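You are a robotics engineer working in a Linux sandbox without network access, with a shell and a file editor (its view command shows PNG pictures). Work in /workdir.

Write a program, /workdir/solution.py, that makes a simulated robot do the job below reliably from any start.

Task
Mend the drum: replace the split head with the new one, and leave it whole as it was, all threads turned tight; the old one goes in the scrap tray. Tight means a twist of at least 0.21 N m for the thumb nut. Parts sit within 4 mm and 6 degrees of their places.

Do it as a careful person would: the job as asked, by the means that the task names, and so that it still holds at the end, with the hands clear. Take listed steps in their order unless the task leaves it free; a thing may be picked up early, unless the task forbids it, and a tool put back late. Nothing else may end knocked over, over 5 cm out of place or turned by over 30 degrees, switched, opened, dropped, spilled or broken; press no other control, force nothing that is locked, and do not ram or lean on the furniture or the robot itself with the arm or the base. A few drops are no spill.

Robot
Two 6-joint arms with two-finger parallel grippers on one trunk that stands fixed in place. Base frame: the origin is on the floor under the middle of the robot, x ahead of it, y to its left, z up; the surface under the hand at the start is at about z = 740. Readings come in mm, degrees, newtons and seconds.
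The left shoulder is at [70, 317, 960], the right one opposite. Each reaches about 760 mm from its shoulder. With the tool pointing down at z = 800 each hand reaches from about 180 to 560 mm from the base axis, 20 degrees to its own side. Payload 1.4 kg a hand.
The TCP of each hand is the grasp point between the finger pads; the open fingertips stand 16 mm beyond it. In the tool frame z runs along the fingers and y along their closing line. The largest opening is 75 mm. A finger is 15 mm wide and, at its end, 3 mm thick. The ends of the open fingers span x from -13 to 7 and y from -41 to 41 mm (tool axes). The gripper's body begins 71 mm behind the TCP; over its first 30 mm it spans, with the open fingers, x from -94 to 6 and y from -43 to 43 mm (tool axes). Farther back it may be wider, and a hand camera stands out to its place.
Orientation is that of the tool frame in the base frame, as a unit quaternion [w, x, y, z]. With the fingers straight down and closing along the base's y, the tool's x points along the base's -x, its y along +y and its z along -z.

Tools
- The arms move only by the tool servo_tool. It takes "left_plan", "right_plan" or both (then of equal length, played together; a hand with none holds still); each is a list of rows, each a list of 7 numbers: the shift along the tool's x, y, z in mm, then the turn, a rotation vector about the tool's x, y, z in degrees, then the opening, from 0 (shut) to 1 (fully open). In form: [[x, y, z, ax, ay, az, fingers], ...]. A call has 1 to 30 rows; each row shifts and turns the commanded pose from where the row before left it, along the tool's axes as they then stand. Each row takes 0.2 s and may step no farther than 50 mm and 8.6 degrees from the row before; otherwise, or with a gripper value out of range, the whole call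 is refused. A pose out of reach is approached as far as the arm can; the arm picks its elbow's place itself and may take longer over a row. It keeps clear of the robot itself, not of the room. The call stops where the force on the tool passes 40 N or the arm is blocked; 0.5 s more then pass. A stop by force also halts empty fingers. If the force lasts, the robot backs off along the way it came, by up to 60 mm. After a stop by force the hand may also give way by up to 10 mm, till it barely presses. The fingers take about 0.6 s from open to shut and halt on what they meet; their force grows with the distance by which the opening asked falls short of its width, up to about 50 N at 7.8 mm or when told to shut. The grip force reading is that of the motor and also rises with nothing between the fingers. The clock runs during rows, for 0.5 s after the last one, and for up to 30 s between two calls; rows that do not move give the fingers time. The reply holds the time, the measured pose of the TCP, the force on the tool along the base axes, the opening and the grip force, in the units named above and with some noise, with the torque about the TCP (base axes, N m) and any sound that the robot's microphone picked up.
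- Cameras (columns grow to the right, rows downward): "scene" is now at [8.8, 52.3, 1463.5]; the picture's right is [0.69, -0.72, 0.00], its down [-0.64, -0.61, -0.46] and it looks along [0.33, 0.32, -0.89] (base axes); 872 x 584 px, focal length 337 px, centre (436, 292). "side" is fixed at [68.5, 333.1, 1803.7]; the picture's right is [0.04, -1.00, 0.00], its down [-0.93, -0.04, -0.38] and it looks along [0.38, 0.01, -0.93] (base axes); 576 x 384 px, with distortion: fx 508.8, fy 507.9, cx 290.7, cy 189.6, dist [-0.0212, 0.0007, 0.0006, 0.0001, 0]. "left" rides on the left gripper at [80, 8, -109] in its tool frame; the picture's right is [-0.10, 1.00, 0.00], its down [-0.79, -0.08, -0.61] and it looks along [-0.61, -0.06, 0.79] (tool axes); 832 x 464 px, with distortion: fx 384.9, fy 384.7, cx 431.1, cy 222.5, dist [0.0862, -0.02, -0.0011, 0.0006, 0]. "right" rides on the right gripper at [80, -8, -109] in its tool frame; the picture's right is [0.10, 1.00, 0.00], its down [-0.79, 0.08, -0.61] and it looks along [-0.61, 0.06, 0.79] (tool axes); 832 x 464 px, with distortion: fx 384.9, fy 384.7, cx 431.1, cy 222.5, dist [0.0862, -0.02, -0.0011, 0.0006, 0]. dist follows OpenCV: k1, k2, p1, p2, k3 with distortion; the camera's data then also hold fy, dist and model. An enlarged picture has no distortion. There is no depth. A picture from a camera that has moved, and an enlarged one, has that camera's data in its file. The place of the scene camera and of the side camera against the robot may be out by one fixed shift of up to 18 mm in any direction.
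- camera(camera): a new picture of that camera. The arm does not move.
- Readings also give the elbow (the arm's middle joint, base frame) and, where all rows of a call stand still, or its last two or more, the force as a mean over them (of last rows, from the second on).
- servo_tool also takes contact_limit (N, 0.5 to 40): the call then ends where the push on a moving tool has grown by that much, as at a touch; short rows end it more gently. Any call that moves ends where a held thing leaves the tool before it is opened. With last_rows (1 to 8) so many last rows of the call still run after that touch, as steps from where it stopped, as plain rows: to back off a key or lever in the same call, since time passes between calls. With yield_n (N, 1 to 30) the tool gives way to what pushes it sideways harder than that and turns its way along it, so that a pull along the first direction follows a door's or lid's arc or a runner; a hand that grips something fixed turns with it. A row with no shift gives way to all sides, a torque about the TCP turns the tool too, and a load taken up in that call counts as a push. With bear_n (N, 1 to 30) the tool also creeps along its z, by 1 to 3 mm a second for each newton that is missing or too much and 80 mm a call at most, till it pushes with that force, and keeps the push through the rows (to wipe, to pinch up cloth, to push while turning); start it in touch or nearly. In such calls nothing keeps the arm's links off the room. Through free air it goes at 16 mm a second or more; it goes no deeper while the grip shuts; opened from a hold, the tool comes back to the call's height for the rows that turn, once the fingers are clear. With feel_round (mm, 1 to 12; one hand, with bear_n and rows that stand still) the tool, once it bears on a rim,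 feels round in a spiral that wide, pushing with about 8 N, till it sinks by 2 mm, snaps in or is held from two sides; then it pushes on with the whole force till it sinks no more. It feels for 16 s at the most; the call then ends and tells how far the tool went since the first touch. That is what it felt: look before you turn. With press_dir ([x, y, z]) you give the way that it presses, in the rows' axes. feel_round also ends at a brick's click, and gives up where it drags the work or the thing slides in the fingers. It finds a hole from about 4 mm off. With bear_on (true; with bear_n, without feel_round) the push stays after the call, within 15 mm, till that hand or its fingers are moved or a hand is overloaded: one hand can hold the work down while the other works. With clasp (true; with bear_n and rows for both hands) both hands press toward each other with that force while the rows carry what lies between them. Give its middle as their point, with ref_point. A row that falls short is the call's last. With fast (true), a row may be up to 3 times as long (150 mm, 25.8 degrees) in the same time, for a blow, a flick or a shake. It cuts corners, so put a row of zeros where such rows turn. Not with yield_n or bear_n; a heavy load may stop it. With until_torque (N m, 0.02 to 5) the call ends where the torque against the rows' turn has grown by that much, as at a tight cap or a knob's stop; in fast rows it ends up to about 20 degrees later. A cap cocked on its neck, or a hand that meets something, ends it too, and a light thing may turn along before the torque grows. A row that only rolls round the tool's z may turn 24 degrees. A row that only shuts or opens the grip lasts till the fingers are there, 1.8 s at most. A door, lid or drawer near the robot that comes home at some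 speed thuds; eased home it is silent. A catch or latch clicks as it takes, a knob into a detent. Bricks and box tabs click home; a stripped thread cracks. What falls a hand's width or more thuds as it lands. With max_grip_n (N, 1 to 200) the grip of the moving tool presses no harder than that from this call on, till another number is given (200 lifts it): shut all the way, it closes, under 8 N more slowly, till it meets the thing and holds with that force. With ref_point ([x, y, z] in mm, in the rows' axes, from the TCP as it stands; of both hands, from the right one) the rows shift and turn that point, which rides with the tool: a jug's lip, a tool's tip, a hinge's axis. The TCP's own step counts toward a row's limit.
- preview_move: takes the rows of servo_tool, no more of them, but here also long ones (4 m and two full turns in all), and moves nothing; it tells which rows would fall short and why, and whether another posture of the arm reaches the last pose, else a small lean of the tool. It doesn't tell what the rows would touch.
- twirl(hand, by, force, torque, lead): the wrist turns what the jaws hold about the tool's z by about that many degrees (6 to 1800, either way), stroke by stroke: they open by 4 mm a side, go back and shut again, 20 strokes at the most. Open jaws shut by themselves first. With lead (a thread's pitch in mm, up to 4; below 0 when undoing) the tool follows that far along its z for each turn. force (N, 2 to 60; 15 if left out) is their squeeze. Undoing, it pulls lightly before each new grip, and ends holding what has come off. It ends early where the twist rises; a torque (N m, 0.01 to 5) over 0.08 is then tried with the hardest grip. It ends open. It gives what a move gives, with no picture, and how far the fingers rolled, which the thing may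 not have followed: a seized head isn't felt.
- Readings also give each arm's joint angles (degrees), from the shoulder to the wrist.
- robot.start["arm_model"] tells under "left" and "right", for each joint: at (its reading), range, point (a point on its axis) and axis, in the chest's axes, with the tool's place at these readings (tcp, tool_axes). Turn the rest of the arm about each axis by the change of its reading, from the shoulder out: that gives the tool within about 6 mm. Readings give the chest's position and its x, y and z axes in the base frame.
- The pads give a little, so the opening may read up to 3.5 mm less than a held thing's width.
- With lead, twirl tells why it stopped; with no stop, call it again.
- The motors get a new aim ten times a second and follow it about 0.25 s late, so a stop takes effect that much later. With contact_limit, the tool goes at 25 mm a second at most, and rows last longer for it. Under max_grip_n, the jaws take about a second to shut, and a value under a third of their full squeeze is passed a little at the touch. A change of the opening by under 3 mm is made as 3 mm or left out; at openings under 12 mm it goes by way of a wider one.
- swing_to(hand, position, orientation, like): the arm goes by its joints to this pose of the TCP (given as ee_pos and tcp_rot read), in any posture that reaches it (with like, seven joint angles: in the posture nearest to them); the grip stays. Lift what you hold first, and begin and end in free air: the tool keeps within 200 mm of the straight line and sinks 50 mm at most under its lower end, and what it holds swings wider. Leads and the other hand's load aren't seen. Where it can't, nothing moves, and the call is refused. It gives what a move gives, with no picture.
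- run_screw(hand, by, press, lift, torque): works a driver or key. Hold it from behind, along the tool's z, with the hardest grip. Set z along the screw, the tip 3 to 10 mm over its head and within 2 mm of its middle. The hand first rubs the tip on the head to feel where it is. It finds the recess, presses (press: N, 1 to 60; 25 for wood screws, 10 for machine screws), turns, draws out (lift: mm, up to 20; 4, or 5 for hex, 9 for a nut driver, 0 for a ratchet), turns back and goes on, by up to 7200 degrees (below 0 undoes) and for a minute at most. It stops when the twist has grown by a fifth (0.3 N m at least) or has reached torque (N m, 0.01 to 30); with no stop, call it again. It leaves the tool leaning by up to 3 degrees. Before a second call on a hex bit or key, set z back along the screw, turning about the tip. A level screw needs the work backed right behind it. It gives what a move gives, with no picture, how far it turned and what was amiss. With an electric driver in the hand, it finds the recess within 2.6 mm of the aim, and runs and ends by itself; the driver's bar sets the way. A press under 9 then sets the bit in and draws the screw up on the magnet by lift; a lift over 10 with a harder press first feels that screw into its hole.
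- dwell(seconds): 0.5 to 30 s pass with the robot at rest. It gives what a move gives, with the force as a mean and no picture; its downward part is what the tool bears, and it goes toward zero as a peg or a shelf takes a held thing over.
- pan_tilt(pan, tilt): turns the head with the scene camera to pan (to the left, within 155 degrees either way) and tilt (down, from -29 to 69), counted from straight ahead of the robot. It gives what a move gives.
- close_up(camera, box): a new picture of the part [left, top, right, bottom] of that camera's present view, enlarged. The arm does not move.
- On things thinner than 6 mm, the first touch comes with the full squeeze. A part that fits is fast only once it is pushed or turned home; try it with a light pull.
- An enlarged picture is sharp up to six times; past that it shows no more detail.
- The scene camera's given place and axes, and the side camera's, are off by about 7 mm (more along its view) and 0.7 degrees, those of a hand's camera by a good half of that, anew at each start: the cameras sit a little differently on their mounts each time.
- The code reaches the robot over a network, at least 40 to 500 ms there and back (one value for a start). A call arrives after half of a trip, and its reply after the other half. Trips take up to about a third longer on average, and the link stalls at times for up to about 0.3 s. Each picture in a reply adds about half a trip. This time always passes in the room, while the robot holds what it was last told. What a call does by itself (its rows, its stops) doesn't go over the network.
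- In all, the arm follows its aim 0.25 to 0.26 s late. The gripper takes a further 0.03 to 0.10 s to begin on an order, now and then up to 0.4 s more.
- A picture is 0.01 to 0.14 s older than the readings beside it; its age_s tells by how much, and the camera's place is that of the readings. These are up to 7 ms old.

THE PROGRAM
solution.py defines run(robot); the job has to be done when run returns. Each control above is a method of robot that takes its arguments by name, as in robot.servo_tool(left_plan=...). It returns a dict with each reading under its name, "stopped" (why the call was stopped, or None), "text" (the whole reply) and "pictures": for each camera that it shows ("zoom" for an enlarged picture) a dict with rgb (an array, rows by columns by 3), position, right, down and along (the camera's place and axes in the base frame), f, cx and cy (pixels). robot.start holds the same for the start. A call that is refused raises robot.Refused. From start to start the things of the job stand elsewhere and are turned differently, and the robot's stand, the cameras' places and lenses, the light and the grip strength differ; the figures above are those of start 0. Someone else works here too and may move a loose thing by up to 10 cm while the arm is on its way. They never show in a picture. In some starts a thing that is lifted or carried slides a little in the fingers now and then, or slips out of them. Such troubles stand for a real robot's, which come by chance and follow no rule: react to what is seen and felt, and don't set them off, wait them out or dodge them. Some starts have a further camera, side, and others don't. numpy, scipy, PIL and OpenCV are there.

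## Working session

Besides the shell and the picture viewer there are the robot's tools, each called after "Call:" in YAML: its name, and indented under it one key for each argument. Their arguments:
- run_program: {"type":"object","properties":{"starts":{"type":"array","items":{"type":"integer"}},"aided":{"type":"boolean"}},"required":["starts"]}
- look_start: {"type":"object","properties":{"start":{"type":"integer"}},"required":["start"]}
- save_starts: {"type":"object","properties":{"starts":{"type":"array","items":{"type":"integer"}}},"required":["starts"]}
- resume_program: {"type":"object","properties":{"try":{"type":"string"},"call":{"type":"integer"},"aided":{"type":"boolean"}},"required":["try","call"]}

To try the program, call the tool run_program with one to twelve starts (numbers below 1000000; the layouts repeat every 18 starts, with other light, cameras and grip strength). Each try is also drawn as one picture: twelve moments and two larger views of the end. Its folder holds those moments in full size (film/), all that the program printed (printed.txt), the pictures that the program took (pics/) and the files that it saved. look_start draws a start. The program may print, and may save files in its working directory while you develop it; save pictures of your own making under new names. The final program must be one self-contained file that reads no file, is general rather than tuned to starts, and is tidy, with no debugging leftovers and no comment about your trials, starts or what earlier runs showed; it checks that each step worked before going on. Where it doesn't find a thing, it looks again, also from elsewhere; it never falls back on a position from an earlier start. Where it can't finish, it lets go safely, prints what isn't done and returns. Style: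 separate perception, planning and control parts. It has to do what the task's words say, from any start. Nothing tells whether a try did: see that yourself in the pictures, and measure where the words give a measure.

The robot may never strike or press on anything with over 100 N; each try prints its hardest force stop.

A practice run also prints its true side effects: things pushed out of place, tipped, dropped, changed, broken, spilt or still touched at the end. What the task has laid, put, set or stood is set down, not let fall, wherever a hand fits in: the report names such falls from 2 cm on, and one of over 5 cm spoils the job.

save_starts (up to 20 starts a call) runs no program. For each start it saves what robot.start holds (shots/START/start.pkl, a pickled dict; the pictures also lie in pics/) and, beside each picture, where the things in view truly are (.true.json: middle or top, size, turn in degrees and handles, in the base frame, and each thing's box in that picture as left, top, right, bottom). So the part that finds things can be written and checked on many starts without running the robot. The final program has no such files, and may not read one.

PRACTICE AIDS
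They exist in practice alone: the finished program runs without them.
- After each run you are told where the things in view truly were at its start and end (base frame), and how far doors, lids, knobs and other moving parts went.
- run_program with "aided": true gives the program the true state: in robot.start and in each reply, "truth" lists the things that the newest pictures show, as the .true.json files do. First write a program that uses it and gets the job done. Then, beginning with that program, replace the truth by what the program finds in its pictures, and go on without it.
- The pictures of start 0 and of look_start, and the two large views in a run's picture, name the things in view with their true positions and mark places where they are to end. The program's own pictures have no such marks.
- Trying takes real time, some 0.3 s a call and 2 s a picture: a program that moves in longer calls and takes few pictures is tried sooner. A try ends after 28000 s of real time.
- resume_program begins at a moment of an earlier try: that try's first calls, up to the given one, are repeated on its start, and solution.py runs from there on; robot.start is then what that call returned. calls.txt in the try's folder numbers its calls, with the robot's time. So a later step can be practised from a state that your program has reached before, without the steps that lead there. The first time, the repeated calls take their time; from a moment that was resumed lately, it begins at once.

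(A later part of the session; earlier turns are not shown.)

Call:
run_program:
  starts: [0,1,2,5,29,17,12,14]
  aided: true

```text
start 0: the program ran to its end; ended at 742 s after 451 calls; force stops 0; side effects: none; picture: runs/018_start0/film.png
truly, at the start (base frame, mm): new head middle [545.0, 660.0, 779.0], turned -63.0 degrees; drum hoop middle [390.0, 350.0, 821.0], turned -90.0 degrees; thumb nut middle [460.0, 280.0, 831.0], turned -90.0 degrees; thumb nut middle [460.0, 420.0, 831.0], turned -90.0 degrees; thumb nut middle [320.0, 420.0, 831.0], turned -90.0 degrees; thumb nut middle [320.0, 280.0, 831.0], turned -90.0 degrees; split head middle [390.0, 350.0, 809.0], turned -90.0 degrees; scrap tray top [451.0, 56.0, 744.0], turned -92.0 degrees; scrap tray middle [451.0, 56.0, 755.0], turned -92.0 degrees; small drum shell middle [390.0, 350.0, 783.0], turned -90.0 degrees
truly, at the end (base frame, mm): new head middle [387.0, 345.0, 809.0], turned -5.0 degrees; drum hoop middle [386.0, 344.0, 821.0], turned -99.0 degrees; thumb nut middle [533.0, 313.0, 758.0], turned -155.0 degrees; thumb nut middle [443.0, 514.0, 758.0], turned -121.0 degrees; thumb nut middle [335.0, 501.0, 758.0], turned -71.0 degrees; thumb nut middle [520.0, 230.0, 758.0], turned -161.0 degrees; split head middle [470.0, 69.0, 752.0], turned -112.0 degrees; scrap tray top [451.0, 56.0, 744.0], turned -92.0 degrees; small drum shell middle [386.0, 344.0, 783.0], turned -92.0 degrees; scrap tray middle [451.0, 56.0, 755.0], turned -92.0 degrees; leaflet middle [759.0, 233.0, 873.0], turned -92.0 degrees; head rest middle [545.0, 660.0, 762.0], turned -63.0 degrees

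start 1: the program ran to its end; ended at 918 s after 547 calls; force stops 0; side effects: wd hoop is still touched; picture: runs/018_start1/film.png
truly, at the start (base frame, mm): new head middle [609.0, 120.0, 779.0], turned -131.0 degrees; drum hoop middle [417.0, 7.0, 821.0], turned -135.0 degrees; thumb nut middle [417.0, -92.0, 831.0], turned -135.0 degrees; thumb nut middle [516.0, 7.0, 831.0], turned -135.0 degrees; thumb nut middle [417.0, 106.0, 831.0], turned -135.0 degrees; thumb nut middle [318.0, 7.0, 831.0], turned -135.0 degrees; split head middle [417.0, 7.0, 809.0], turned -135.0 degrees; scrap tray top [258.0, -286.0, 744.0], turned -137.0 degrees; small drum shell middle [417.0, 7.0, 783.0], turned -135.0 degrees; scrap tray middle [258.0, -286.0, 755.0], turned -137.0 degrees
truly, at the end (base frame, mm): new head middle [404.0, 24.0, 809.0], turned -153.0 degrees; drum hoop middle [405.0, 24.0, 851.0], turned -105.0 degrees; thumb nut middle [498.0, -152.0, 758.0], turned -142.0 degrees; thumb nut middle [475.0, 169.0, 758.0], turned 83.0 degrees; thumb nut middle [328.0, -86.0, 758.0], turned 130.0 degrees; thumb nut middle [291.0, -40.0, 758.0], turned -177.0 degrees; split head middle [249.0, -316.0, 752.0], turned -128.0 degrees; scrap tray top [258.0, -286.0, 744.0], turned -137.0 degrees; small drum shell middle [405.0, 24.0, 783.0], turned -102.0 degrees; scrap tray middle [258.0, -286.0, 755.0], turned -137.0 degrees; head rest middle [609.0, 120.0, 762.0], turned -131.0 degrees; leaflet middle [757.0, -220.0, 873.0], turned -136.0 degrees

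start 2: the program crashed; ended at 550 s after 360 calls; force stops 0; side effects: wd shell was pushed out of place; picture: runs/018_start2/film.png
truly, at the start (base frame, mm): new head middle [409.0, 398.0, 779.0], turned -10.0 degrees; drum hoop middle [488.0, 64.0, 821.0], turned -45.0 degrees; thumb nut middle [587.0, 64.0, 831.0], turned -45.0 degrees; thumb nut middle [488.0, 163.0, 831.0], turned -45.0 degrees; thumb nut middle [389.0, 64.0, 831.0], turned -45.0 degrees; thumb nut middle [488.0, -35.0, 831.0], turned -45.0 degrees; split head middle [488.0, 64.0, 809.0], turned -45.0 degrees; scrap tray top [739.0, -88.0, 744.0], turned -42.0 degrees; small drum shell middle [488.0, 64.0, 783.0], turned -45.0 degrees; head rest middle [409.0, 398.0, 762.0], turned -10.0 degrees
truly, at the end (base frame, mm): new head middle [409.0, 398.0, 779.0], turned -10.0 degrees; drum hoop middle [535.0, 47.0, 821.0], turned -79.0 degrees; thumb nut middle [629.0, 155.0, 758.0], turned 15.0 degrees; thumb nut middle [547.0, 250.0, 758.0], turned -106.0 degrees; thumb nut middle [460.0, 238.0, 758.0], turned -16.0 degrees; thumb nut middle [481.0, -38.0, 832.0], turned -121.0 degrees; split head middle [535.0, 46.0, 809.0], turned -79.0 degrees; scrap tray top [739.0, -88.0, 744.0], turned -42.0 degrees; small drum shell middle [536.0, 44.0, 783.0], turned -79.0 degrees; scrap tray middle [739.0, -88.0, 755.0], turned -42.0 degrees; head rest middle [409.0, 398.0, 762.0], turned -10.0 degrees; leaflet middle [804.0, 281.0, 873.0], turned -54.0 degrees
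  r = _umath_linalg.det(a, signature=signature)
Traceback (most recent call last):
  File "solution.py", line 2065, in run
    try: main(robot)
         ~~~~^^^^^^^
  File "solution.py", line 2084, in main
    side,grip,spot=phase_nuts_off(crew); checkpoint('nuts',crew,side,grip,spot)
                   ~~~~~~~~~~~~~~^^^^^^
  File "solution.py", line 2078, in phase_nuts_off
    n=NutWork(crew,i); nut=n.take_off(); n.stand(nut,f'nut {i}',keep); note('STOOD',i,n.arm.reply['t'])
                           ~~~~~~~~~~^^
  File "solution.py", line 1697, in take_off
    self.spin(360 * (self.THREAD + 0.3))
    ~~~~~~~~~^^^^^^^^^^^^^^^^^^^^^^^^^^^
  File "solution.py", line 1675, in spin
    self.swing_back(ends[0])
    ~~~~~~~~~~~~~~~^^^^^^^^^
  File "solution.py", line 1644, in swing_back
    self.arm.play(path + path[-1:], [NUT_CLEAR] * (len(path) + 1), fast=True)
    ~~~~~~~~~~~~~^^^^^^^^^^^^^^^^^^^^^^^^^^^^^^^^^^^^^^^^^^^^^^^^^^^^^^^^^^^^
  File "solution.py", line 1405, in play
    stopped = self._send(commands, [self.opening] * len(path) if openings is None else openings, **options)
  File "solution.py", line 1379, in _send
    step = untwist(inv(at) @ goal)
  File "solution.py", line 63, in untwist
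    return np.r_[T[:3, 3], logrot(T[:3, :3])]
                           ~~~~~~^^^^^^^^^^^
  File "solution.py", line 24, in logrot
    return Rotation.from_matrix(R).as_rotvec(degrees=True)
           ~~~~~~~~~~~~~~~~~~~~^^^
  File "scipy/spatial/transform/_rotation.pyx", line 1159, in scipy.spatial.transform._rotation.Rotation.from_matrix
numpy.linalg.LinAlgError: SVD did not converge

start 5: the program ran to its end; ended at 799 s after 475 calls; force stops 0; side effects: none; picture: runs/018_start5/film.png
truly, at the start (base frame, mm): new head middle [682.0, 12.0, 779.0], turned -157.0 degrees; drum hoop middle [346.0, -64.0, 821.0], turned -135.0 degrees; thumb nut middle [346.0, -163.0, 831.0], turned -135.0 degrees; thumb nut middle [445.0, -64.0, 831.0], turned -135.0 degrees; thumb nut middle [346.0, 35.0, 831.0], turned -135.0 degrees; thumb nut middle [247.0, -64.0, 831.0], turned -135.0 degrees; split head middle [346.0, -64.0, 809.0], turned -135.0 degrees; scrap tray top [295.0, -348.0, 744.0], turned -123.0 degrees; small drum shell middle [346.0, -64.0, 783.0], turned -135.0 degrees; scrap tray middle [295.0, -348.0, 755.0], turned -123.0 degrees
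truly, at the end (base frame, mm): new head middle [348.0, -67.0, 809.0], turned 158.0 degrees; drum hoop middle [349.0, -66.0, 821.0], turned -134.0 degrees; thumb nut middle [309.0, -600.0, 758.0], turned 156.0 degrees; thumb nut middle [420.0, -522.0, 758.0], turned 150.0 degrees; thumb nut middle [401.0, 83.0, 758.0], turned -116.0 degrees; thumb nut middle [460.0, 22.0, 758.0], turned -21.0 degrees; split head middle [303.0, -322.0, 752.0], turned -141.0 degrees; scrap tray top [295.0, -348.0, 744.0], turned -123.0 degrees; small drum shell middle [348.0, -66.0, 783.0], turned -135.0 degrees; scrap tray middle [295.0, -348.0, 755.0], turned -123.0 degrees; leaflet middle [672.0, -327.0, 873.0], turned -136.0 degrees; head rest middle [682.0, 12.0, 762.0], turned -157.0 degrees

start 29: the program ran to its end; ended at 851 s after 523 calls; force stops 0; side effects: wd hoop is still touched; picture: runs/018_start29/film.png
truly, at the start (base frame, mm): new head middle [694.0, 165.0, 779.0], turned -107.0 degrees; drum hoop middle [417.0, 7.0, 821.0], turned -135.0 degrees; thumb nut middle [417.0, -92.0, 831.0], turned -135.0 degrees; thumb nut middle [516.0, 7.0, 831.0], turned -135.0 degrees; thumb nut middle [417.0, 106.0, 831.0], turned -135.0 degrees; thumb nut middle [318.0, 7.0, 831.0], turned -135.0 degrees; split head middle [417.0, 7.0, 809.0], turned -135.0 degrees; scrap tray top [313.0, -302.0, 744.0], turned -128.0 degrees; scrap tray middle [313.0, -302.0, 755.0], turned -128.0 degrees; small drum shell middle [417.0, 7.0, 783.0], turned -135.0 degrees; leaflet middle [753.0, -226.0, 873.0], turned -139.0 degrees
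truly, at the end (base frame, mm): new head middle [427.0, 3.0, 809.0], turned -114.0 degrees; drum hoop middle [430.0, -4.0, 847.0], turned -131.0 degrees; thumb nut middle [524.0, -135.0, 758.0], turned -130.0 degrees; thumb nut middle [615.0, -4.0, 758.0], turned 167.0 degrees; thumb nut middle [509.0, 174.0, 758.0], turned -108.0 degrees; thumb nut middle [318.0, -74.0, 758.0], turned -151.0 degrees; split head middle [317.0, -320.0, 752.0], turned -144.0 degrees; scrap tray top [313.0, -302.0, 744.0], turned -128.0 degrees; small drum shell middle [427.0, 5.0, 783.0], turned -132.0 degrees; scrap tray middle [313.0, -302.0, 755.0], turned -128.0 degrees; leaflet middle [753.0, -226.0, 873.0], turned -139.0 degrees; head rest middle [694.0, 165.0, 762.0], turned -107.0 degrees

start 17: the program ran to its end; ended at 938 s after 474 calls; force stops 0; side effects: none; picture: runs/018_start17/film.png
truly, at the start (base frame, mm): new head middle [685.0, 50.0, 779.0], turned -103.0 degrees; drum hoop middle [382.0, -99.0, 821.0], turned -135.0 degrees; thumb nut middle [382.0, -198.0, 831.0], turned -135.0 degrees; thumb nut middle [481.0, -99.0, 831.0], turned -135.0 degrees; thumb nut middle [382.0, 0.0, 831.0], turned -135.0 degrees; thumb nut middle [283.0, -99.0, 831.0], turned -135.0 degrees; split head middle [382.0, -99.0, 809.0], turned -135.0 degrees; scrap tray top [230.0, -413.0, 744.0], turned -140.0 degrees; scrap tray middle [230.0, -413.0, 755.0], turned -140.0 degrees; small drum shell middle [382.0, -99.0, 783.0], turned -135.0 degrees; leaflet middle [689.0, -321.0, 873.0], turned -136.0 degrees
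truly, at the end (base frame, mm): new head middle [387.0, -90.0, 809.0], turned -137.0 degrees; drum hoop middle [387.0, -89.0, 821.0], turned 141.0 degrees; thumb nut middle [462.0, -252.0, 758.0], turned -116.0 degrees; thumb nut middle [536.0, -181.0, 758.0], turned -118.0 degrees; thumb nut middle [473.0, 108.0, 758.0], turned -108.0 degrees; thumb nut middle [306.0, -217.0, 758.0], turned 126.0 degrees; split head middle [250.0, -397.0, 752.0], turned -151.0 degrees; scrap tray top [230.0, -413.0, 744.0], turned -140.0 degrees; small drum shell middle [387.0, -91.0, 783.0], turned -129.0 degrees; scrap tray middle [230.0, -413.0, 755.0], turned -140.0 degrees; leaflet middle [689.0, -321.0, 873.0], turned -136.0 degrees; head rest middle [685.0, 51.0, 762.0], turned -103.0 degrees

start 12: the program ran to its end; ended at 856 s after 538 calls; force stops 0; side effects: wd hoop is still touched; picture: runs/018_start12/film.png
truly, at the start (base frame, mm): new head middle [703.0, 87.0, 779.0], turned -151.0 degrees; drum hoop middle [417.0, 7.0, 821.0], turned -135.0 degrees; thumb nut middle [417.0, -92.0, 831.0], turned -135.0 degrees; thumb nut middle [516.0, 7.0, 831.0], turned -135.0 degrees; thumb nut middle [417.0, 106.0, 831.0], turned -135.0 degrees; thumb nut middle [318.0, 7.0, 831.0], turned -135.0 degrees; split head middle [417.0, 7.0, 809.0], turned -135.0 degrees; scrap tray top [247.0, -248.0, 744.0], turned -139.0 degrees; scrap tray middle [247.0, -248.0, 755.0], turned -139.0 degrees; small drum shell middle [417.0, 7.0, 783.0], turned -135.0 degrees; leaflet middle [592.0, -331.0, 873.0], turned -134.0 degrees
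truly, at the end (base frame, mm): new head middle [415.0, 0.0, 809.0], turned -169.0 degrees; drum hoop middle [413.0, -1.0, 853.0], turned -134.0 degrees; thumb nut middle [492.0, -164.0, 758.0], turned 160.0 degrees; thumb nut middle [551.0, 86.0, 758.0], turned -131.0 degrees; thumb nut middle [449.0, 168.0, 758.0], turned -116.0 degrees; thumb nut middle [332.0, -103.0, 758.0], turned 150.0 degrees; split head middle [242.0, -282.0, 752.0], turned -168.0 degrees; scrap tray top [247.0, -248.0, 744.0], turned -139.0 degrees; small drum shell middle [413.0, 1.0, 783.0], turned -132.0 degrees; scrap tray middle [247.0, -248.0, 755.0], turned -139.0 degrees; leaflet middle [592.0, -331.0, 873.0], turned -134.0 degrees; head rest middle [703.0, 87.0, 762.0], turned -151.0 degrees

start 14: the program ran to its end; ended at 921 s after 539 calls; force stops 0; side effects: wd hoop is still touched; picture: runs/018_start14/film.png
truly, at the start (base frame, mm): new head middle [648.0, 164.0, 779.0], turned -116.0 degrees; drum hoop middle [417.0, 7.0, 821.0], turned -135.0 degrees; thumb nut middle [417.0, -92.0, 831.0], turned -135.0 degrees; thumb nut middle [516.0, 7.0, 831.0], turned -135.0 degrees; thumb nut middle [417.0, 106.0, 831.0], turned -135.0 degrees; thumb nut middle [318.0, 7.0, 831.0], turned -135.0 degrees; split head middle [417.0, 7.0, 809.0], turned -135.0 degrees; scrap tray top [327.0, -246.0, 744.0], turned -127.0 degrees; scrap tray middle [327.0, -246.0, 755.0], turned -127.0 degrees; small drum shell middle [417.0, 7.0, 783.0], turned -135.0 degrees; leaflet middle [609.0, -318.0, 873.0], turned -136.0 degrees
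truly, at the end (base frame, mm): new head middle [429.0, -6.0, 809.0], turned -156.0 degrees; drum hoop middle [426.0, -8.0, 845.0], turned -133.0 degrees; thumb nut middle [490.0, -160.0, 758.0], turned -112.0 degrees; thumb nut middle [594.0, 20.0, 758.0], turned -141.0 degrees; thumb nut middle [495.0, 163.0, 758.0], turned -80.0 degrees; thumb nut middle [270.0, -41.0, 758.0], turned -117.0 degrees; split head middle [332.0, -222.0, 752.0], turned -130.0 degrees; scrap tray top [327.0, -246.0, 744.0], turned -127.0 degrees; small drum shell middle [430.0, -6.0, 783.0], turned -130.0 degrees; scrap tray middle [327.0, -246.0, 755.0], turned -127.0 degrees; leaflet middle [609.0, -318.0, 873.0], turned -136.0 degrees; head rest middle [648.0, 164.0, 762.0], turned -116.0 degrees
```

```bash
cd /workdir; for s in 0 1 2 5 29 17 12 14; do echo "== $s $(tail -1 runs/018_start$s/notes.txt) $(grep CHECKPOINT runs/018_start$s/notes.txt | cut -d' ' -f2- | tr '\n' ',')"; done; grep -A200 "CHECKPOINT new [0-9]" runs/018_start12/notes.txt | cut -c1-220 | head -42
```

```text
== 0 real 1334.9486532211304 nuts 339,hoop 353,old held 376,old 390,new held 404,new 428,hoop on 451,
== 1 real 1710.0043497085571 nuts 404,hoop 418,old held 429,old 443,new held 455,new 479,hoop on 547,
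== 2 real 1108.171336889267 
== 5 real 1360.2369956970215 nuts 354,hoop 369,old held 379,old 393,new held 407,new 431,hoop on 475,
== 29 real 1648.458905696869 nuts 387,hoop 403,old held 414,old 428,new held 440,new 464,hoop on 523,
== 17 real 1553.062343120575 nuts 354,hoop 368,old held 378,old 392,new held 406,new 430,hoop on 474,
== 12 real 1550.3586084842682 nuts 399,hoop 414,old held 425,old 439,new held 451,new 475,hoop on 538,
== 14 real 1737.2249479293823 nuts 400,hoop 415,old held 425,old 439,new held 452,new 476,hoop on 539,
CHECKPOINT new 475
   route 0 0.0
   route 0 0.0
 look hoop 2 # 478 sup 0.06 n 246 sur 8.1 d [-5.9 -0.1  0.8 -0.1  0.2  0.4] est [ 300.8 -568.5] 80.2 true ([383.0, -569.0, 752.0], 127.0, 0)
 look hoop 8 # 478 sup 0.09 n 252 sur 38.3 d [-48.7  -9.9   0.5  -0.1   0.1  -1.4] est [ 300.8 -568.5] 80.2 true ([383.0, -569.0, 752.0], 127.0, 0)
 look hoop 40 # 478 sup 0.67 n 193 sur 4.0 d [ 13.  -68.2  -0.5   0.   -0.1   0.5] est [ 300.8 -568.5] 80.2 true ([383.0, -569.0, 752.0], 127.0, 0)
   hoop miss [-0.17  2.78 -2.24]
 held # 482 sup 0.58 n 151 moved [-2.95  0.25 -1.08 -0.21 -0.35  2.15] origin [-6.16  0.31 -1.39] tilt 1.3
   true ([376.0, -568.0, 783.0], 123.0, 1) est [ 363.89 -567.83  783.78] 78.77433235021196
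   route None 0.0
   route None 10.0
   route 3 17.0
 held # 485 sup 0.46 n 150 moved [ 0.01 -0.03 -0.66  0.14  0.37 -0.15] origin [ 0.35 -0.06 -0.43] tilt 1.7
   true ([408.0, -6.0, 851.0], -133.0, 2) est [417.37  -3.26 851.11] -177.40926575314077
 look drum 2 # 486 sup 0.32 n 122 sur 1.6 d [-2.4  1.5 -0.1  0.   0.  -0.5] est [422.7   1.9] 2.4 true ([413.0, 1.0, 783.0], -132.0, 0)
 held # 488 sup 0.47 n 149 moved [ 0.02 -0.13 -0.17 -0.3   0.43 -0.02] origin [ 0.18 -0.04 -0.58] tilt 0.9
   true ([409.0, -1.0, 841.0], -134.0, 2) est [418.78   0.54 840.85] -178.07223146888364
 look drum 2 # 489 sup 0.27 n 103 sur 0.3 d [-0.6  0.7  0.   0.   0.  -0.4] est [420.9   2.9] 1.8 true ([413.0, 1.0, 783.0], -132.0, 0)
 look drum 6 # 489 sup 0.27 n 102 sur 0.1 d [-0.8  1.1 -0.  -0.   0.  -0.7] est [420.9   2.9] 1.8 true ([413.0, 1.0, 783.0], -132.0, 0)
 look drum 40 # 489 sup 0.27 n 103 sur 0.0 d [-0.9  1.2 -0.  -0.   0.  -0.7] est [420.9   2.9] 1.8 true ([413.0, 1.0, 783.0], -132.0, 0)
HOVER 0 [ 2.4   2.53 90.43  2.18  2.3  88.86  2.42  2.08 87.28  2.63  2.3  88.85]
 held # 492 sup 0.46 n 150 moved [ 0.39  0.05 -0.12  0.12  0.04  0.15] origin [0.18 0.   0.06] tilt 1.1
   true ([408.0, 0.0, 841.0], -134.0, 2) est [418.29   0.66 840.82] -178.27672746026377
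 look drum 2 # 493 sup 0.24 n 104 sur 0.1 d [-0.2  0.2 -0.2 -0.   0.   0.2] est [420.9   2.9] 1.8 true ([413.0, 1.0, 783.0], -132.0, 0)
 look drum 6 # 493 sup 0.24 n 104 sur 0.1 d [-0.2  0.2 -0.2 -0.   0.   0.2] est [420.9   2.9] 1.8 true ([413.0, 1.0, 783.0], -132.0, 0)
 look drum 40 # 493 sup 0.24 n 104 sur 0.1 d [-0.2  0.2 -0.2 -0.   0.   0.2] est [420.9   2.9] 1.8 true ([413.0, 1.0, 783.0], -132.0, 0)
HOVER 1 [ 2.9   2.13 90.54  3.03  2.26 89.55  2.93  2.39 87.11  2.79  2.26 88.1 ]
 held # 496 sup 0.47 n 150 moved [-0.37 -0.05  0.07  0.03  0.32 -0.03] origin [-0.23 -0.05  0.13] tilt 1.1
   true ([410.0, 3.0, 841.0], -134.0, 2) est [420.18   5.27 840.86] -178.30844753838034
 look drum 2 # 497 sup 0.29 n 113 sur 0.6 d [-0.9  1.2 -0.   0.   0.  -0.4] est [420.9   2.9] 1.8 true ([413.0, 1.0, 783.0], -132.0, 0)
 look drum 6 # 497 sup 0.25 n 117 sur 0.0 d [ 0.  -0.2 -0.  -0.   0.   0.4] est [420.9   2.9] 1.8 true ([413.0, 1.0, 783.0], -132.0, 0)
 look drum 40 # 497 sup 0.25 n 117 sur 0.0 d [ 0.  -0.2 -0.   0.   0.   0.4] est [420.9   2.9] 1.8 true ([413.0, 1.0, 783.0], -132.0, 0)
HOVER 2 [ 0.88 -2.56 90.75  1.08 -2.38 88.95  0.92 -2.2  86.98  0.72 -2.38 88.78]
 held # 500 sup 0.47 n 150 moved [ 0.9   0.09 -0.25  0.09 -0.13  0.1 ] origin [ 0.71  0.06 -0.13] tilt 0.7
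   true ([412.0, 2.0, 841.0], -134.0, 2) est [421.85   3.32 841.37] -178.74126477785936
 look drum 2 # 501 sup 0.25 n 114 sur 1.0 d [ 1.7 -1.4  0.  -0.   0.   0.3] est [420.9   2.9] 1.8 true ([413.0, 1.0, 783.0], -132.0, 0)
 look drum 6 # 501 sup 0.24 n 115 sur 0.2 d [ 1.7 -1.6  0.  -0.   0.   0.4] est [420.9   2.9] 1.8 true ([413.0, 1.0, 783.0], -132.0, 0)
 look drum 40 # 501 sup 0.25 n 115 sur 0.0 d [ 1.8 -1.9  0.   0.   0.   0.6] est [420.9   2.9] 1.8 true ([413.0, 1.0, 783.0], -132.0, 0)
HOVER 3 [-0.8  -1.2  90.65  0.14 -0.28 89.59 -0.77  0.65 88.29 -1.71 -0.27 89.34]
 held # 503 sup 0.50 n 150 moved [-0.56 -0.09  0.3  -0.37  1.25 -0.24] origin [ 0.15  0.03 -0.16] tilt 2.1
   true ([412.0, 2.0, 840.0], -134.0, 1) est [422.    4.  839.1] -177.83965268063127
 look drum 2 # 504 sup 0.28 n 111 sur 0.6 d [ 1.3 -1.  -0.  -0.   0.   0.3] est [420.9   2.9] 1.8 true ([413.0, 1.0, 783.0], -132.0, 0)
```

```bash
cd /workdir && grep -n -E "^NUT" runs/018_start2/notes.txt | cut -c1-200; tail -45 runs/018_start2/notes.txt | head -24 | cut -c1-220
```

```text
28:NUT 0 {'side': 'left', 'lean': 0, 'lo': np.float64(-122.62835600758719), 'hi': np.float64(87.37164399241281), 'middle': np.float64(-17.628356007587186), 'span': np.float64(210.0)}
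80:NUT 1 {'side': 'left', 'lean': 0, 'lo': np.float64(-139.21873012938767), 'hi': np.float64(70.78126987061235), 'middle': np.float64(-34.21873012938766), 'span': np.float64(210.0)}
133:NUT 3 {'side': 'left', 'lean': 36, 'lo': np.float64(-73.39776090376577), 'hi': np.float64(26.602239096234236), 'middle': np.float64(-23.397760903765768), 'span': np.float64(100.0)}
242:NUT 2 {'side': 'right', 'lean': 16, 'lo': np.float64(-57.52232100431849), 'hi': np.float64(112.47767899568152), 'middle': np.float64(27.47767899568151), 'span': np.float64(170.0)}
   stroke 129.9 astray [-6.54 -1.99] end miss [0.85 3.31 0.3 ] w 27.7 M [ 0.02 -0.06 -0.06] F [-7.7 -4.5  0.3]
 look drum 2 # 355 sup 0.42 n 585 sur 6.3 d [-0.1  4.7  0.1 -0.2 -0.1  1.1] est [488.7  68.1] 90.8 true ([485.0, 63.0, 783.0], -43.0, 0)
   back miss [23.35 -4.94 -3.76] bias [0. 0. 0.]
   stroke 165.1 astray [-4.27 -1.12] end miss [6.92 5.77 3.23] w 27.9 M [-0.15 -0.08 -0.03] F [-8.6 -3.2 -1.3]
 look drum 2 # 360 sup 0.17 n 586 sur 7.7 d [-2.6  4.5 -0.7  0.1  0.1 -1.2] est [484.4  67.1] 92.0 true ([536.0, 44.0, 783.0], -79.0, 0)
 look drum 6 # 360 sup 0.17 n 572 sur 3.9 d [-2.5 10.  -0.6  0.1  0.   2. ] est [484.4  67.1] 92.0 true ([536.0, 44.0, 783.0], -79.0, 0)
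 look drum 40 # 360 sup 0.31 n 672 sur 6.3 d [-20.7 -52.7  -0.2   0.2   0.2  11.4] est [484.4  67.1] 92.0 true ([536.0, 44.0, 783.0], -79.0, 0)
Traceback (most recent call last):
  File "solution.py", line 2065, in run
    try: main(robot)
         ~~~~^^^^^^^
  File "solution.py", line 2084, in main
    side,grip,spot=phase_nuts_off(crew); checkpoint('nuts',crew,side,grip,spot)
                   ~~~~~~~~~~~~~~^^^^^^
  File "solution.py", line 2078, in phase_nuts_off
    n=NutWork(crew,i); nut=n.take_off(); n.stand(nut,f'nut {i}',keep); note('STOOD',i,n.arm.reply['t'])
                           ~~~~~~~~~~^^
  File "solution.py", line 1697, in take_off
    self.spin(360 * (self.THREAD + 0.3))
    ~~~~~~~~~^^^^^^^^^^^^^^^^^^^^^^^^^^^
  File "solution.py", line 1675, in spin
    self.swing_back(ends[0])
    ~~~~~~~~~~~~~~~^^^^^^^^^
  File "solution.py", line 1644, in swing_back
```

```bash
cd /workdir && ls src dev && wc -l src/*.py && cat src/00_geometry.py src/20_shapes.py
```

```text
dev:
devlib.py
e1.py
e10.py
e11.py
e12.py
e2.py
e3.py
e4.py
e5.py
e6.py
e7.py
e8.py
e9.py
explib.py
explib2.py
kin.py
lib3.py
maps.pkl
mock.py
mockall.sh
model0.py
mont.py
off.py
p1.py
p2.py
p3.py
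p4.py
p5.py
p6.py
s1.py
s2.py
s3.py
s4.py
t1.py
t2.py
t3.py
t4.py
t5.py
t6.py
t7.py
t8.py
t9.py
tools.py
vis.py

src:
00_geometry.py
10_edges.py
20_shapes.py
25_scene.py
30_estimate.py
40_world.py
45_plans.py
50_arm.py
60_eyes.py
70_nuts.py
75_hoop.py
80_heads.py
  170 src/00_geometry.py
  266 src/10_edges.py
  163 src/20_shapes.py
  182 src/25_scene.py
  106 src/30_estimate.py
  212 src/40_world.py
  204 src/45_plans.py
  156 src/50_arm.py
  136 src/60_eyes.py
  173 src/70_nuts.py
   97 src/75_hoop.py
  125 src/80_heads.py
 1990 total
import itertools

import cv2
import numpy as np
from scipy.spatial.transform import Rotation

# ======================================================================================
# Geometry (mm and degrees; poses are 4 x 4 matrices)
# ======================================================================================

UP = np.array([0.0, 0.0, 1.0])


def unit(v):
    v = np.asarray(v, float)
    return v / np.linalg.norm(v)


def rotvec(v):
    return cv2.Rodrigues(np.radians(np.asarray(v, float)))[0]


def logrot(R):
    return Rotation.from_matrix(R).as_rotvec(degrees=True)


def ortho(R):
    u, _, vt = np.linalg.svd(R)
    return u @ vt


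def pose(R, p):
    T = np.eye(4)
    T[:3, :3], T[:3, 3] = R, p
    return T


def shift(x=0.0, y=0.0, z=0.0):
    return pose(np.eye(3), (x, y, z))


def turn(x=0.0, y=0.0, z=0.0):
    return pose(rotvec((x, y, z)), 0)


def upright(x, y, z, yaw=0.0):
    return pose(rotvec((0, 0, yaw)), (x, y, z))


def inv(T):
    return pose(T[:3, :3].T, -T[:3, :3].T @ T[:3, 3])


def apply(T, P):
    return np.asarray(P, float) @ T[:3, :3].T + T[:3, 3]


def twist(x):
    return pose(rotvec(x[3:6]), x[:3])


def untwist(T):
    return np.r_[T[:3, 3], logrot(T[:3, :3])]


def between(A, B, share):
    return A @ twist(share * untwist(inv(A) @ B))


def heading(v):
    return np.degrees(np.arctan2(v[1], v[0]))


def direction(yaw):
    return np.array([np.cos(np.radians(yaw)), np.sin(np.radians(yaw)), 0.0])


def wrap(angle, period=360.0):
    return (angle + period / 2) % period - period / 2


def tilt_of(T):
    return np.degrees(np.arccos(np.clip(T[2, 2], -1, 1)))


def flat_distance(a, b):
    return float(np.hypot(a[0] - b[0], a[1] - b[1]))


def tool_turn(azimuth, lean=0.0, roll=0.0):
    """Fingers down with the camera on the side away from azimuth; lean tips the fingers toward azimuth."""
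    return turn(z=azimuth) @ turn(y=-lean) @ turn(y=180) @ turn(z=roll)


def axis_rot(axis, angle):
    """Rotation matrices about a coordinate axis for an array of angles in radians."""
    angle = np.asarray(angle, float)
    R = np.zeros(angle.shape + (3, 3))
    i, j = (axis + 1) % 3, (axis + 2) % 3
    R[..., axis, axis] = 1
    R[..., i, i] = R[..., j, j] = np.cos(angle)
    R[..., j, i] = np.sin(angle)
    R[..., i, j] = -np.sin(angle)
    return R


class Kinematics:
    """Closed-form kinematics of one arm: a turntable, three parallel joints and a two-joint wrist.
    Joint values count from the posture with the upper arm upright and the hand pointing straight ahead."""

    ZERO = np.array([0, 0, 90, 0, 90, 0.0])

    def __init__(self, start, side):
        model = start["arm_model"][side]
        moving = [i for i, (lo, hi) in enumerate(model["range"]) if hi > lo]
        chest = np.array(start["chest position"])
        T, points, axes = np.eye(4), [], []
        for i, zero in zip(moving, self.ZERO):
            point, axis = np.array(model["point"][i]) + chest, unit(model["axis"][i])
            points.append(apply(T, point))
            axes.append(T[:3, :3] @ axis)
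            R = rotvec(axis * (zero - model["at"][i]))
            T = T @ pose(R, point - R @ point)
        tcp = apply(T, np.array(model["tcp"]) + chest)
        sign = np.sign([axes[i][k] for i, k in enumerate((2, 1, 1, 1, 2, 0))])
        ends = (np.array(model["range"])[moving] - self.ZERO[:, None]) * sign[:, None]
        self.lo, self.hi = ends.min(1), ends.max(1)
        plane = np.array([1.0, 0, 1])
        wrist = np.array([points[4][0], points[0][1], points[3][2]])
        self.base = np.array([points[0][0], points[0][1], points[1][2]])
        self.links = [(b - a) * plane for a, b in zip([self.base, *points[1:4]], [*points[1:4], wrist])]
        self.tool = pose(rotvec((0, 90, 0)), (tcp - wrist) * plane)

    def frames(self, q):
        """Shoulder, elbow, first wrist joint and wrist centre, and the tool's pose, for rows of joint values."""
        a = np.radians(q)
        table = axis_rot(2, a[..., 0])
        points, p = [], self.base
        for i, link in enumerate(self.links):
            R = table @ axis_rot(1, a[..., 1:i + 1].sum(-1))
            p = p + R @ link
            points.append(p)
        T = np.zeros(a.shape[:-1] + (4, 4))
        T[..., :3, :3], T[..., :3, 3], T[..., 3, 3] = R @ axis_rot(2, a[..., 4]) @ axis_rot(0, a[..., 5]), p, 1
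        return points, T @ self.tool

    def forward(self, q):
        return self.frames(q)[1]

    def inverse(self, T):
        """Elbow-up joint values for tool poses; not a number where the wrist is out of reach."""
        W = T @ inv(self.tool)
        p = W[..., :3, 3] - self.base
        q0 = np.arctan2(p[..., 1], p[..., 0])
        R = axis_rot(2, -q0) @ W[..., :3, :3]
        pitch = np.arctan2(-R[..., 2, 0], R[..., 0, 0])
        q4 = np.arcsin(np.clip(R[..., 1, 0], -1, 1))
        q5 = np.arctan2(-R[..., 1, 2], R[..., 1, 1])
        shoulder, upper, fore, hand = (complex(link[0], -link[2]) for link in self.links)
        goal = np.hypot(p[..., 0], p[..., 1]) - 1j * p[..., 2] - shoulder - hand * np.exp(1j * pitch)
        cos = (np.abs(goal) ** 2 - abs(upper) ** 2 - abs(fore) ** 2) / (2 * abs(upper) * abs(fore))
        bend = np.arccos(np.where(np.abs(cos) <= 1, cos, np.nan))
        q2 = bend - np.angle(fore / upper)
        q1 = np.angle(goal / upper) - np.angle(abs(upper) + abs(fore) * np.exp(1j * bend))
        return wrap(np.degrees(np.stack([q0, q1, q2, pitch - q1 - q2, q4, q5], -1)))

    def margin(self, q):
        """Degrees to the nearest joint limit or to the stretched elbow; negative if out of reach."""
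        room = np.minimum(np.minimum(q - self.lo, self.hi - q).min(-1), q[..., 2] + 62)
        return np.where(np.isnan(room), -90.0, room)


# ======================================================================================
# Perception: the shapes of the parts
# ======================================================================================

TABLE = 740.0
PLATE = np.array([(-60, -410, 870), (152, 410, 895.0)])  # corners of the robot's shoulder plate
ROD_CIRCLE, ROD_TOP = 99.0, 86.0
HEAD_SEAT, HOOP_SEAT, NUT_SEAT = 60.8, 68.8, 71.8       # undersides of the parts above the table
SHELL_RADIUS, SHELL_TOP = 76.0, 74.8
HEAD_RADIUS, HEAD_HEIGHT = 84.5, 16.0
HOOP_WALL, HOOP_HEIGHT, EAR_REACH = 82.6, 24.0, 109.0
NUT_HEIGHT, KNOB_RADIUS, KNOB_FOOT = 37.2, 14.1, 23.3
NEW_HEAD_LEVEL = 31.0                                   # underside of the new head on its rest
TRAY_HALF, TRAY_FLOOR, TRAY_HEIGHT = 115.0, 4.0, 30.0
LEAFLET_HEIGHT = 270.0
RIM, FLANGE, EAR, KNOB, BARREL, FILM, RING, ROD, LUG, SHELL = range(10)
QUARTERS = [turn(z=90 * i) for i in range(4)]


class Group:
    """Shapes that move as one; the muted ones only hide the others."""

    def __init__(self, parts, muted=()):
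        self.parts, self.muted = list(parts), list(muted)

    def edges(self, eye):
        return np.vstack([moved_rows(T, shape.edges(apply(inv(T), eye))) for shape, T in self.parts])

    def hides(self, P, eye):
        hidden = np.zeros(len(P), bool)
        for shape, T in self.parts + self.muted:
            hidden |= shape.hides(apply(inv(T), P), apply(inv(T), eye))
        return hidden


class Nut:
    """Thumb nut; the origin is the middle of the barrel's open end."""

    def edges(self, eye):
        r = KNOB_RADIUS
        knob = [(r - 1, KNOB_FOOT), (r, KNOB_FOOT + 1), (r, NUT_HEIGHT - 2.1), (r - 2.1, NUT_HEIGHT)]
        return np.vstack([outline(knob, eye, 1.5, dark=1, tag=KNOB),
                          outline([(6.6, 0), (6.6, KNOB_FOOT)], eye, 1.5, tag=BARREL, ends=(True, False))])

    def hides(self, P, eye):
        return (behind_cylinder(P, eye, 13.2, KNOB_FOOT + 0.5, NUT_HEIGHT - 1.5)
                | behind_cylinder(P, eye, 6.2, 0.3, KNOB_FOOT))


class Hoop:
    """Hoop with four ears; the origin is the middle of its underside."""

    def __init__(self):
        ear = polyline([(89, -10, 3), (109, -10, 3), (109, 10, 3), (89, 10, 3)], tag=EAR)
        self.rows = np.vstack([circle(81.1, HOOP_HEIGHT, dark=(1, 0), tag=RIM),
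                               circle(84.1, HOOP_HEIGHT, dark=(-1, 0), tag=RIM),
                               circle(89, 3, 5, tag=FLANGE), circle(89, 0, 5, tag=FLANGE),
                               *(moved_rows(T, ear) for T in QUARTERS)])

    def edges(self, eye):
        return self.rows

    def hides(self, P, eye):
        hidden = np.zeros(len(P), bool)
        for r, z0, z1 in ((81.6, 0, 23.5), (83.6, 0, 23.5), (86, 0.4, 2.6), (88.4, 0.4, 2.6)):
            hidden |= behind_cylinder(P, eye, r, z0, z1, hollow=True)
        for T in QUARTERS:
            hidden |= behind_box(apply(T, P), apply(T, eye), (85, -9.6, 0.4), (108.6, 9.6, 2.6))
        return hidden


class Head:
    """Drum head: a film over a ring; the origin is the middle of the ring's underside."""

    def __init__(self):
        self.rows = np.vstack([circle(78.9, HEAD_HEIGHT, dark=(1, -1), tag=FILM),
                               circle(HEAD_RADIUS, 8, 4, tag=RING), circle(HEAD_RADIUS, 0, 4, tag=RING)])

    def edges(self, eye):
        return self.rows

    def hides(self, P, eye):
        return behind_cylinder(P, eye, 78.4, 1, HEAD_HEIGHT - 0.3) | behind_cylinder(P, eye, 84, 0.3, 7.7)


class Shell:
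    """Drum shell with its foot, lugs and rods; the origin is on the table under its middle."""

    def edges(self, eye):
        rows = [circle(84, 0, 5, dark=(-1, 0), tag=SHELL)]
        for T in QUARTERS:
            at = T @ shift(ROD_CIRCLE)
            rows.append(moved_rows(at, outline([(3, 46), (3, ROD_TOP)], apply(inv(at), eye), tag=ROD, ends=(False, True))))
        return np.vstack(rows)

    def hides(self, P, eye):
        hidden = behind_cylinder(P, eye, 75.5, 0, 74.5) | behind_cylinder(P, eye, 83.5, 0.3, 5)
        for T in QUARTERS:
            hidden |= behind_box(apply(T, P), apply(T, eye), (76, -6.5, 24), (105, 6.5, 44))
        return hidden


class Tray:
    """Square tray; the origin is on the table under its middle."""

    def __init__(self):
        def square(half, z):
            return [moved_rows(T, polyline([(half, -half, z), (half, half, z)], 5)) for T in QUARTERS]
        self.rows = np.vstack(square(TRAY_HALF, TRAY_HEIGHT) + square(TRAY_HALF, 0) + square(TRAY_HALF - 5, TRAY_FLOOR))

    def edges(self, eye):
        return self.rows

    def hides(self, P, eye):
        lo, hi = (TRAY_HALF - 4.5, 0.5 - TRAY_HALF, 0.3), (TRAY_HALF - 0.5, TRAY_HALF - 0.5, TRAY_HEIGHT - 0.5)
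        return np.any([behind_box(apply(T, P), apply(T, eye), lo, hi) for T in QUARTERS], 0)


class Fingers:
    """Both fingers at an opening, in the tool's frame."""

    SECTIONS = ((16, -5, 2.7), (1.5, -18, 5.2), (-11, -27, 7.4), (-48, -62, 22.4), (-62, -94, 22.8))  # z, -x end, thickness

    def __init__(self, width):
        self.half = width / 2

    def edges(self, eye):
        rows = []
        for s in (-1, 1):
            back = [(6, s * (self.half + t), z) for z, _, t in self.SECTIONS[:4]]
            face = [(x, s * self.half, z) for z, x in ((16, 6), (16, -5), (1.5, -18))]
            rows += [polyline(back, 1.0, dark=(0, -s, 0)), polyline(face, 1.5, dark=(0, s, 0)),
                     polyline([(6, s * self.half, 16), back[0]], 0.4, dark=(0, 0, -1), tag=1)]
        return np.vstack(rows)

    def hides(self, P, eye):
        return np.zeros(len(P), bool)

    def hulls(self):
        """Convex pieces that together hold the fingers and the gripper's body."""
        out = [np.array([(x, y, z) for x in (6, -94) for y in (-62, 62) for z in (-61, -85)], float)]
        for s in (-1, 1):
            corners = [[(x, s * (self.half + y), z) for x in (6, x0) for y in (0, t)] for z, x0, t in self.SECTIONS]
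            out += [np.array(a + b, float) for a, b in zip(corners[:-1], corners[1:])]
        return out


NUT, HOOP, HEAD, BARE_SHELL, TRAY = Nut(), Hoop(), Head(), Shell(), Tray()


def rod_pose(i, height=0.0):
    return QUARTERS[i] @ shift(ROD_CIRCLE, 0, height)


def drum_shape(head, hoop, nuts):
    """The drum with the parts that are on it; nuts gives the height of each nut by its rod."""
    parts = [(BARE_SHELL, np.eye(4))] + [(NUT, rod_pose(i, height)) for i, height in nuts.items()]
    return Group(parts + [(HEAD, shift(z=HEAD_SEAT))] * head + [(HOOP, shift(z=HOOP_SEAT))] * hoop)


WHOLE_DRUM = drum_shape(True, True, dict.fromkeys(range(4), NUT_SEAT))
```

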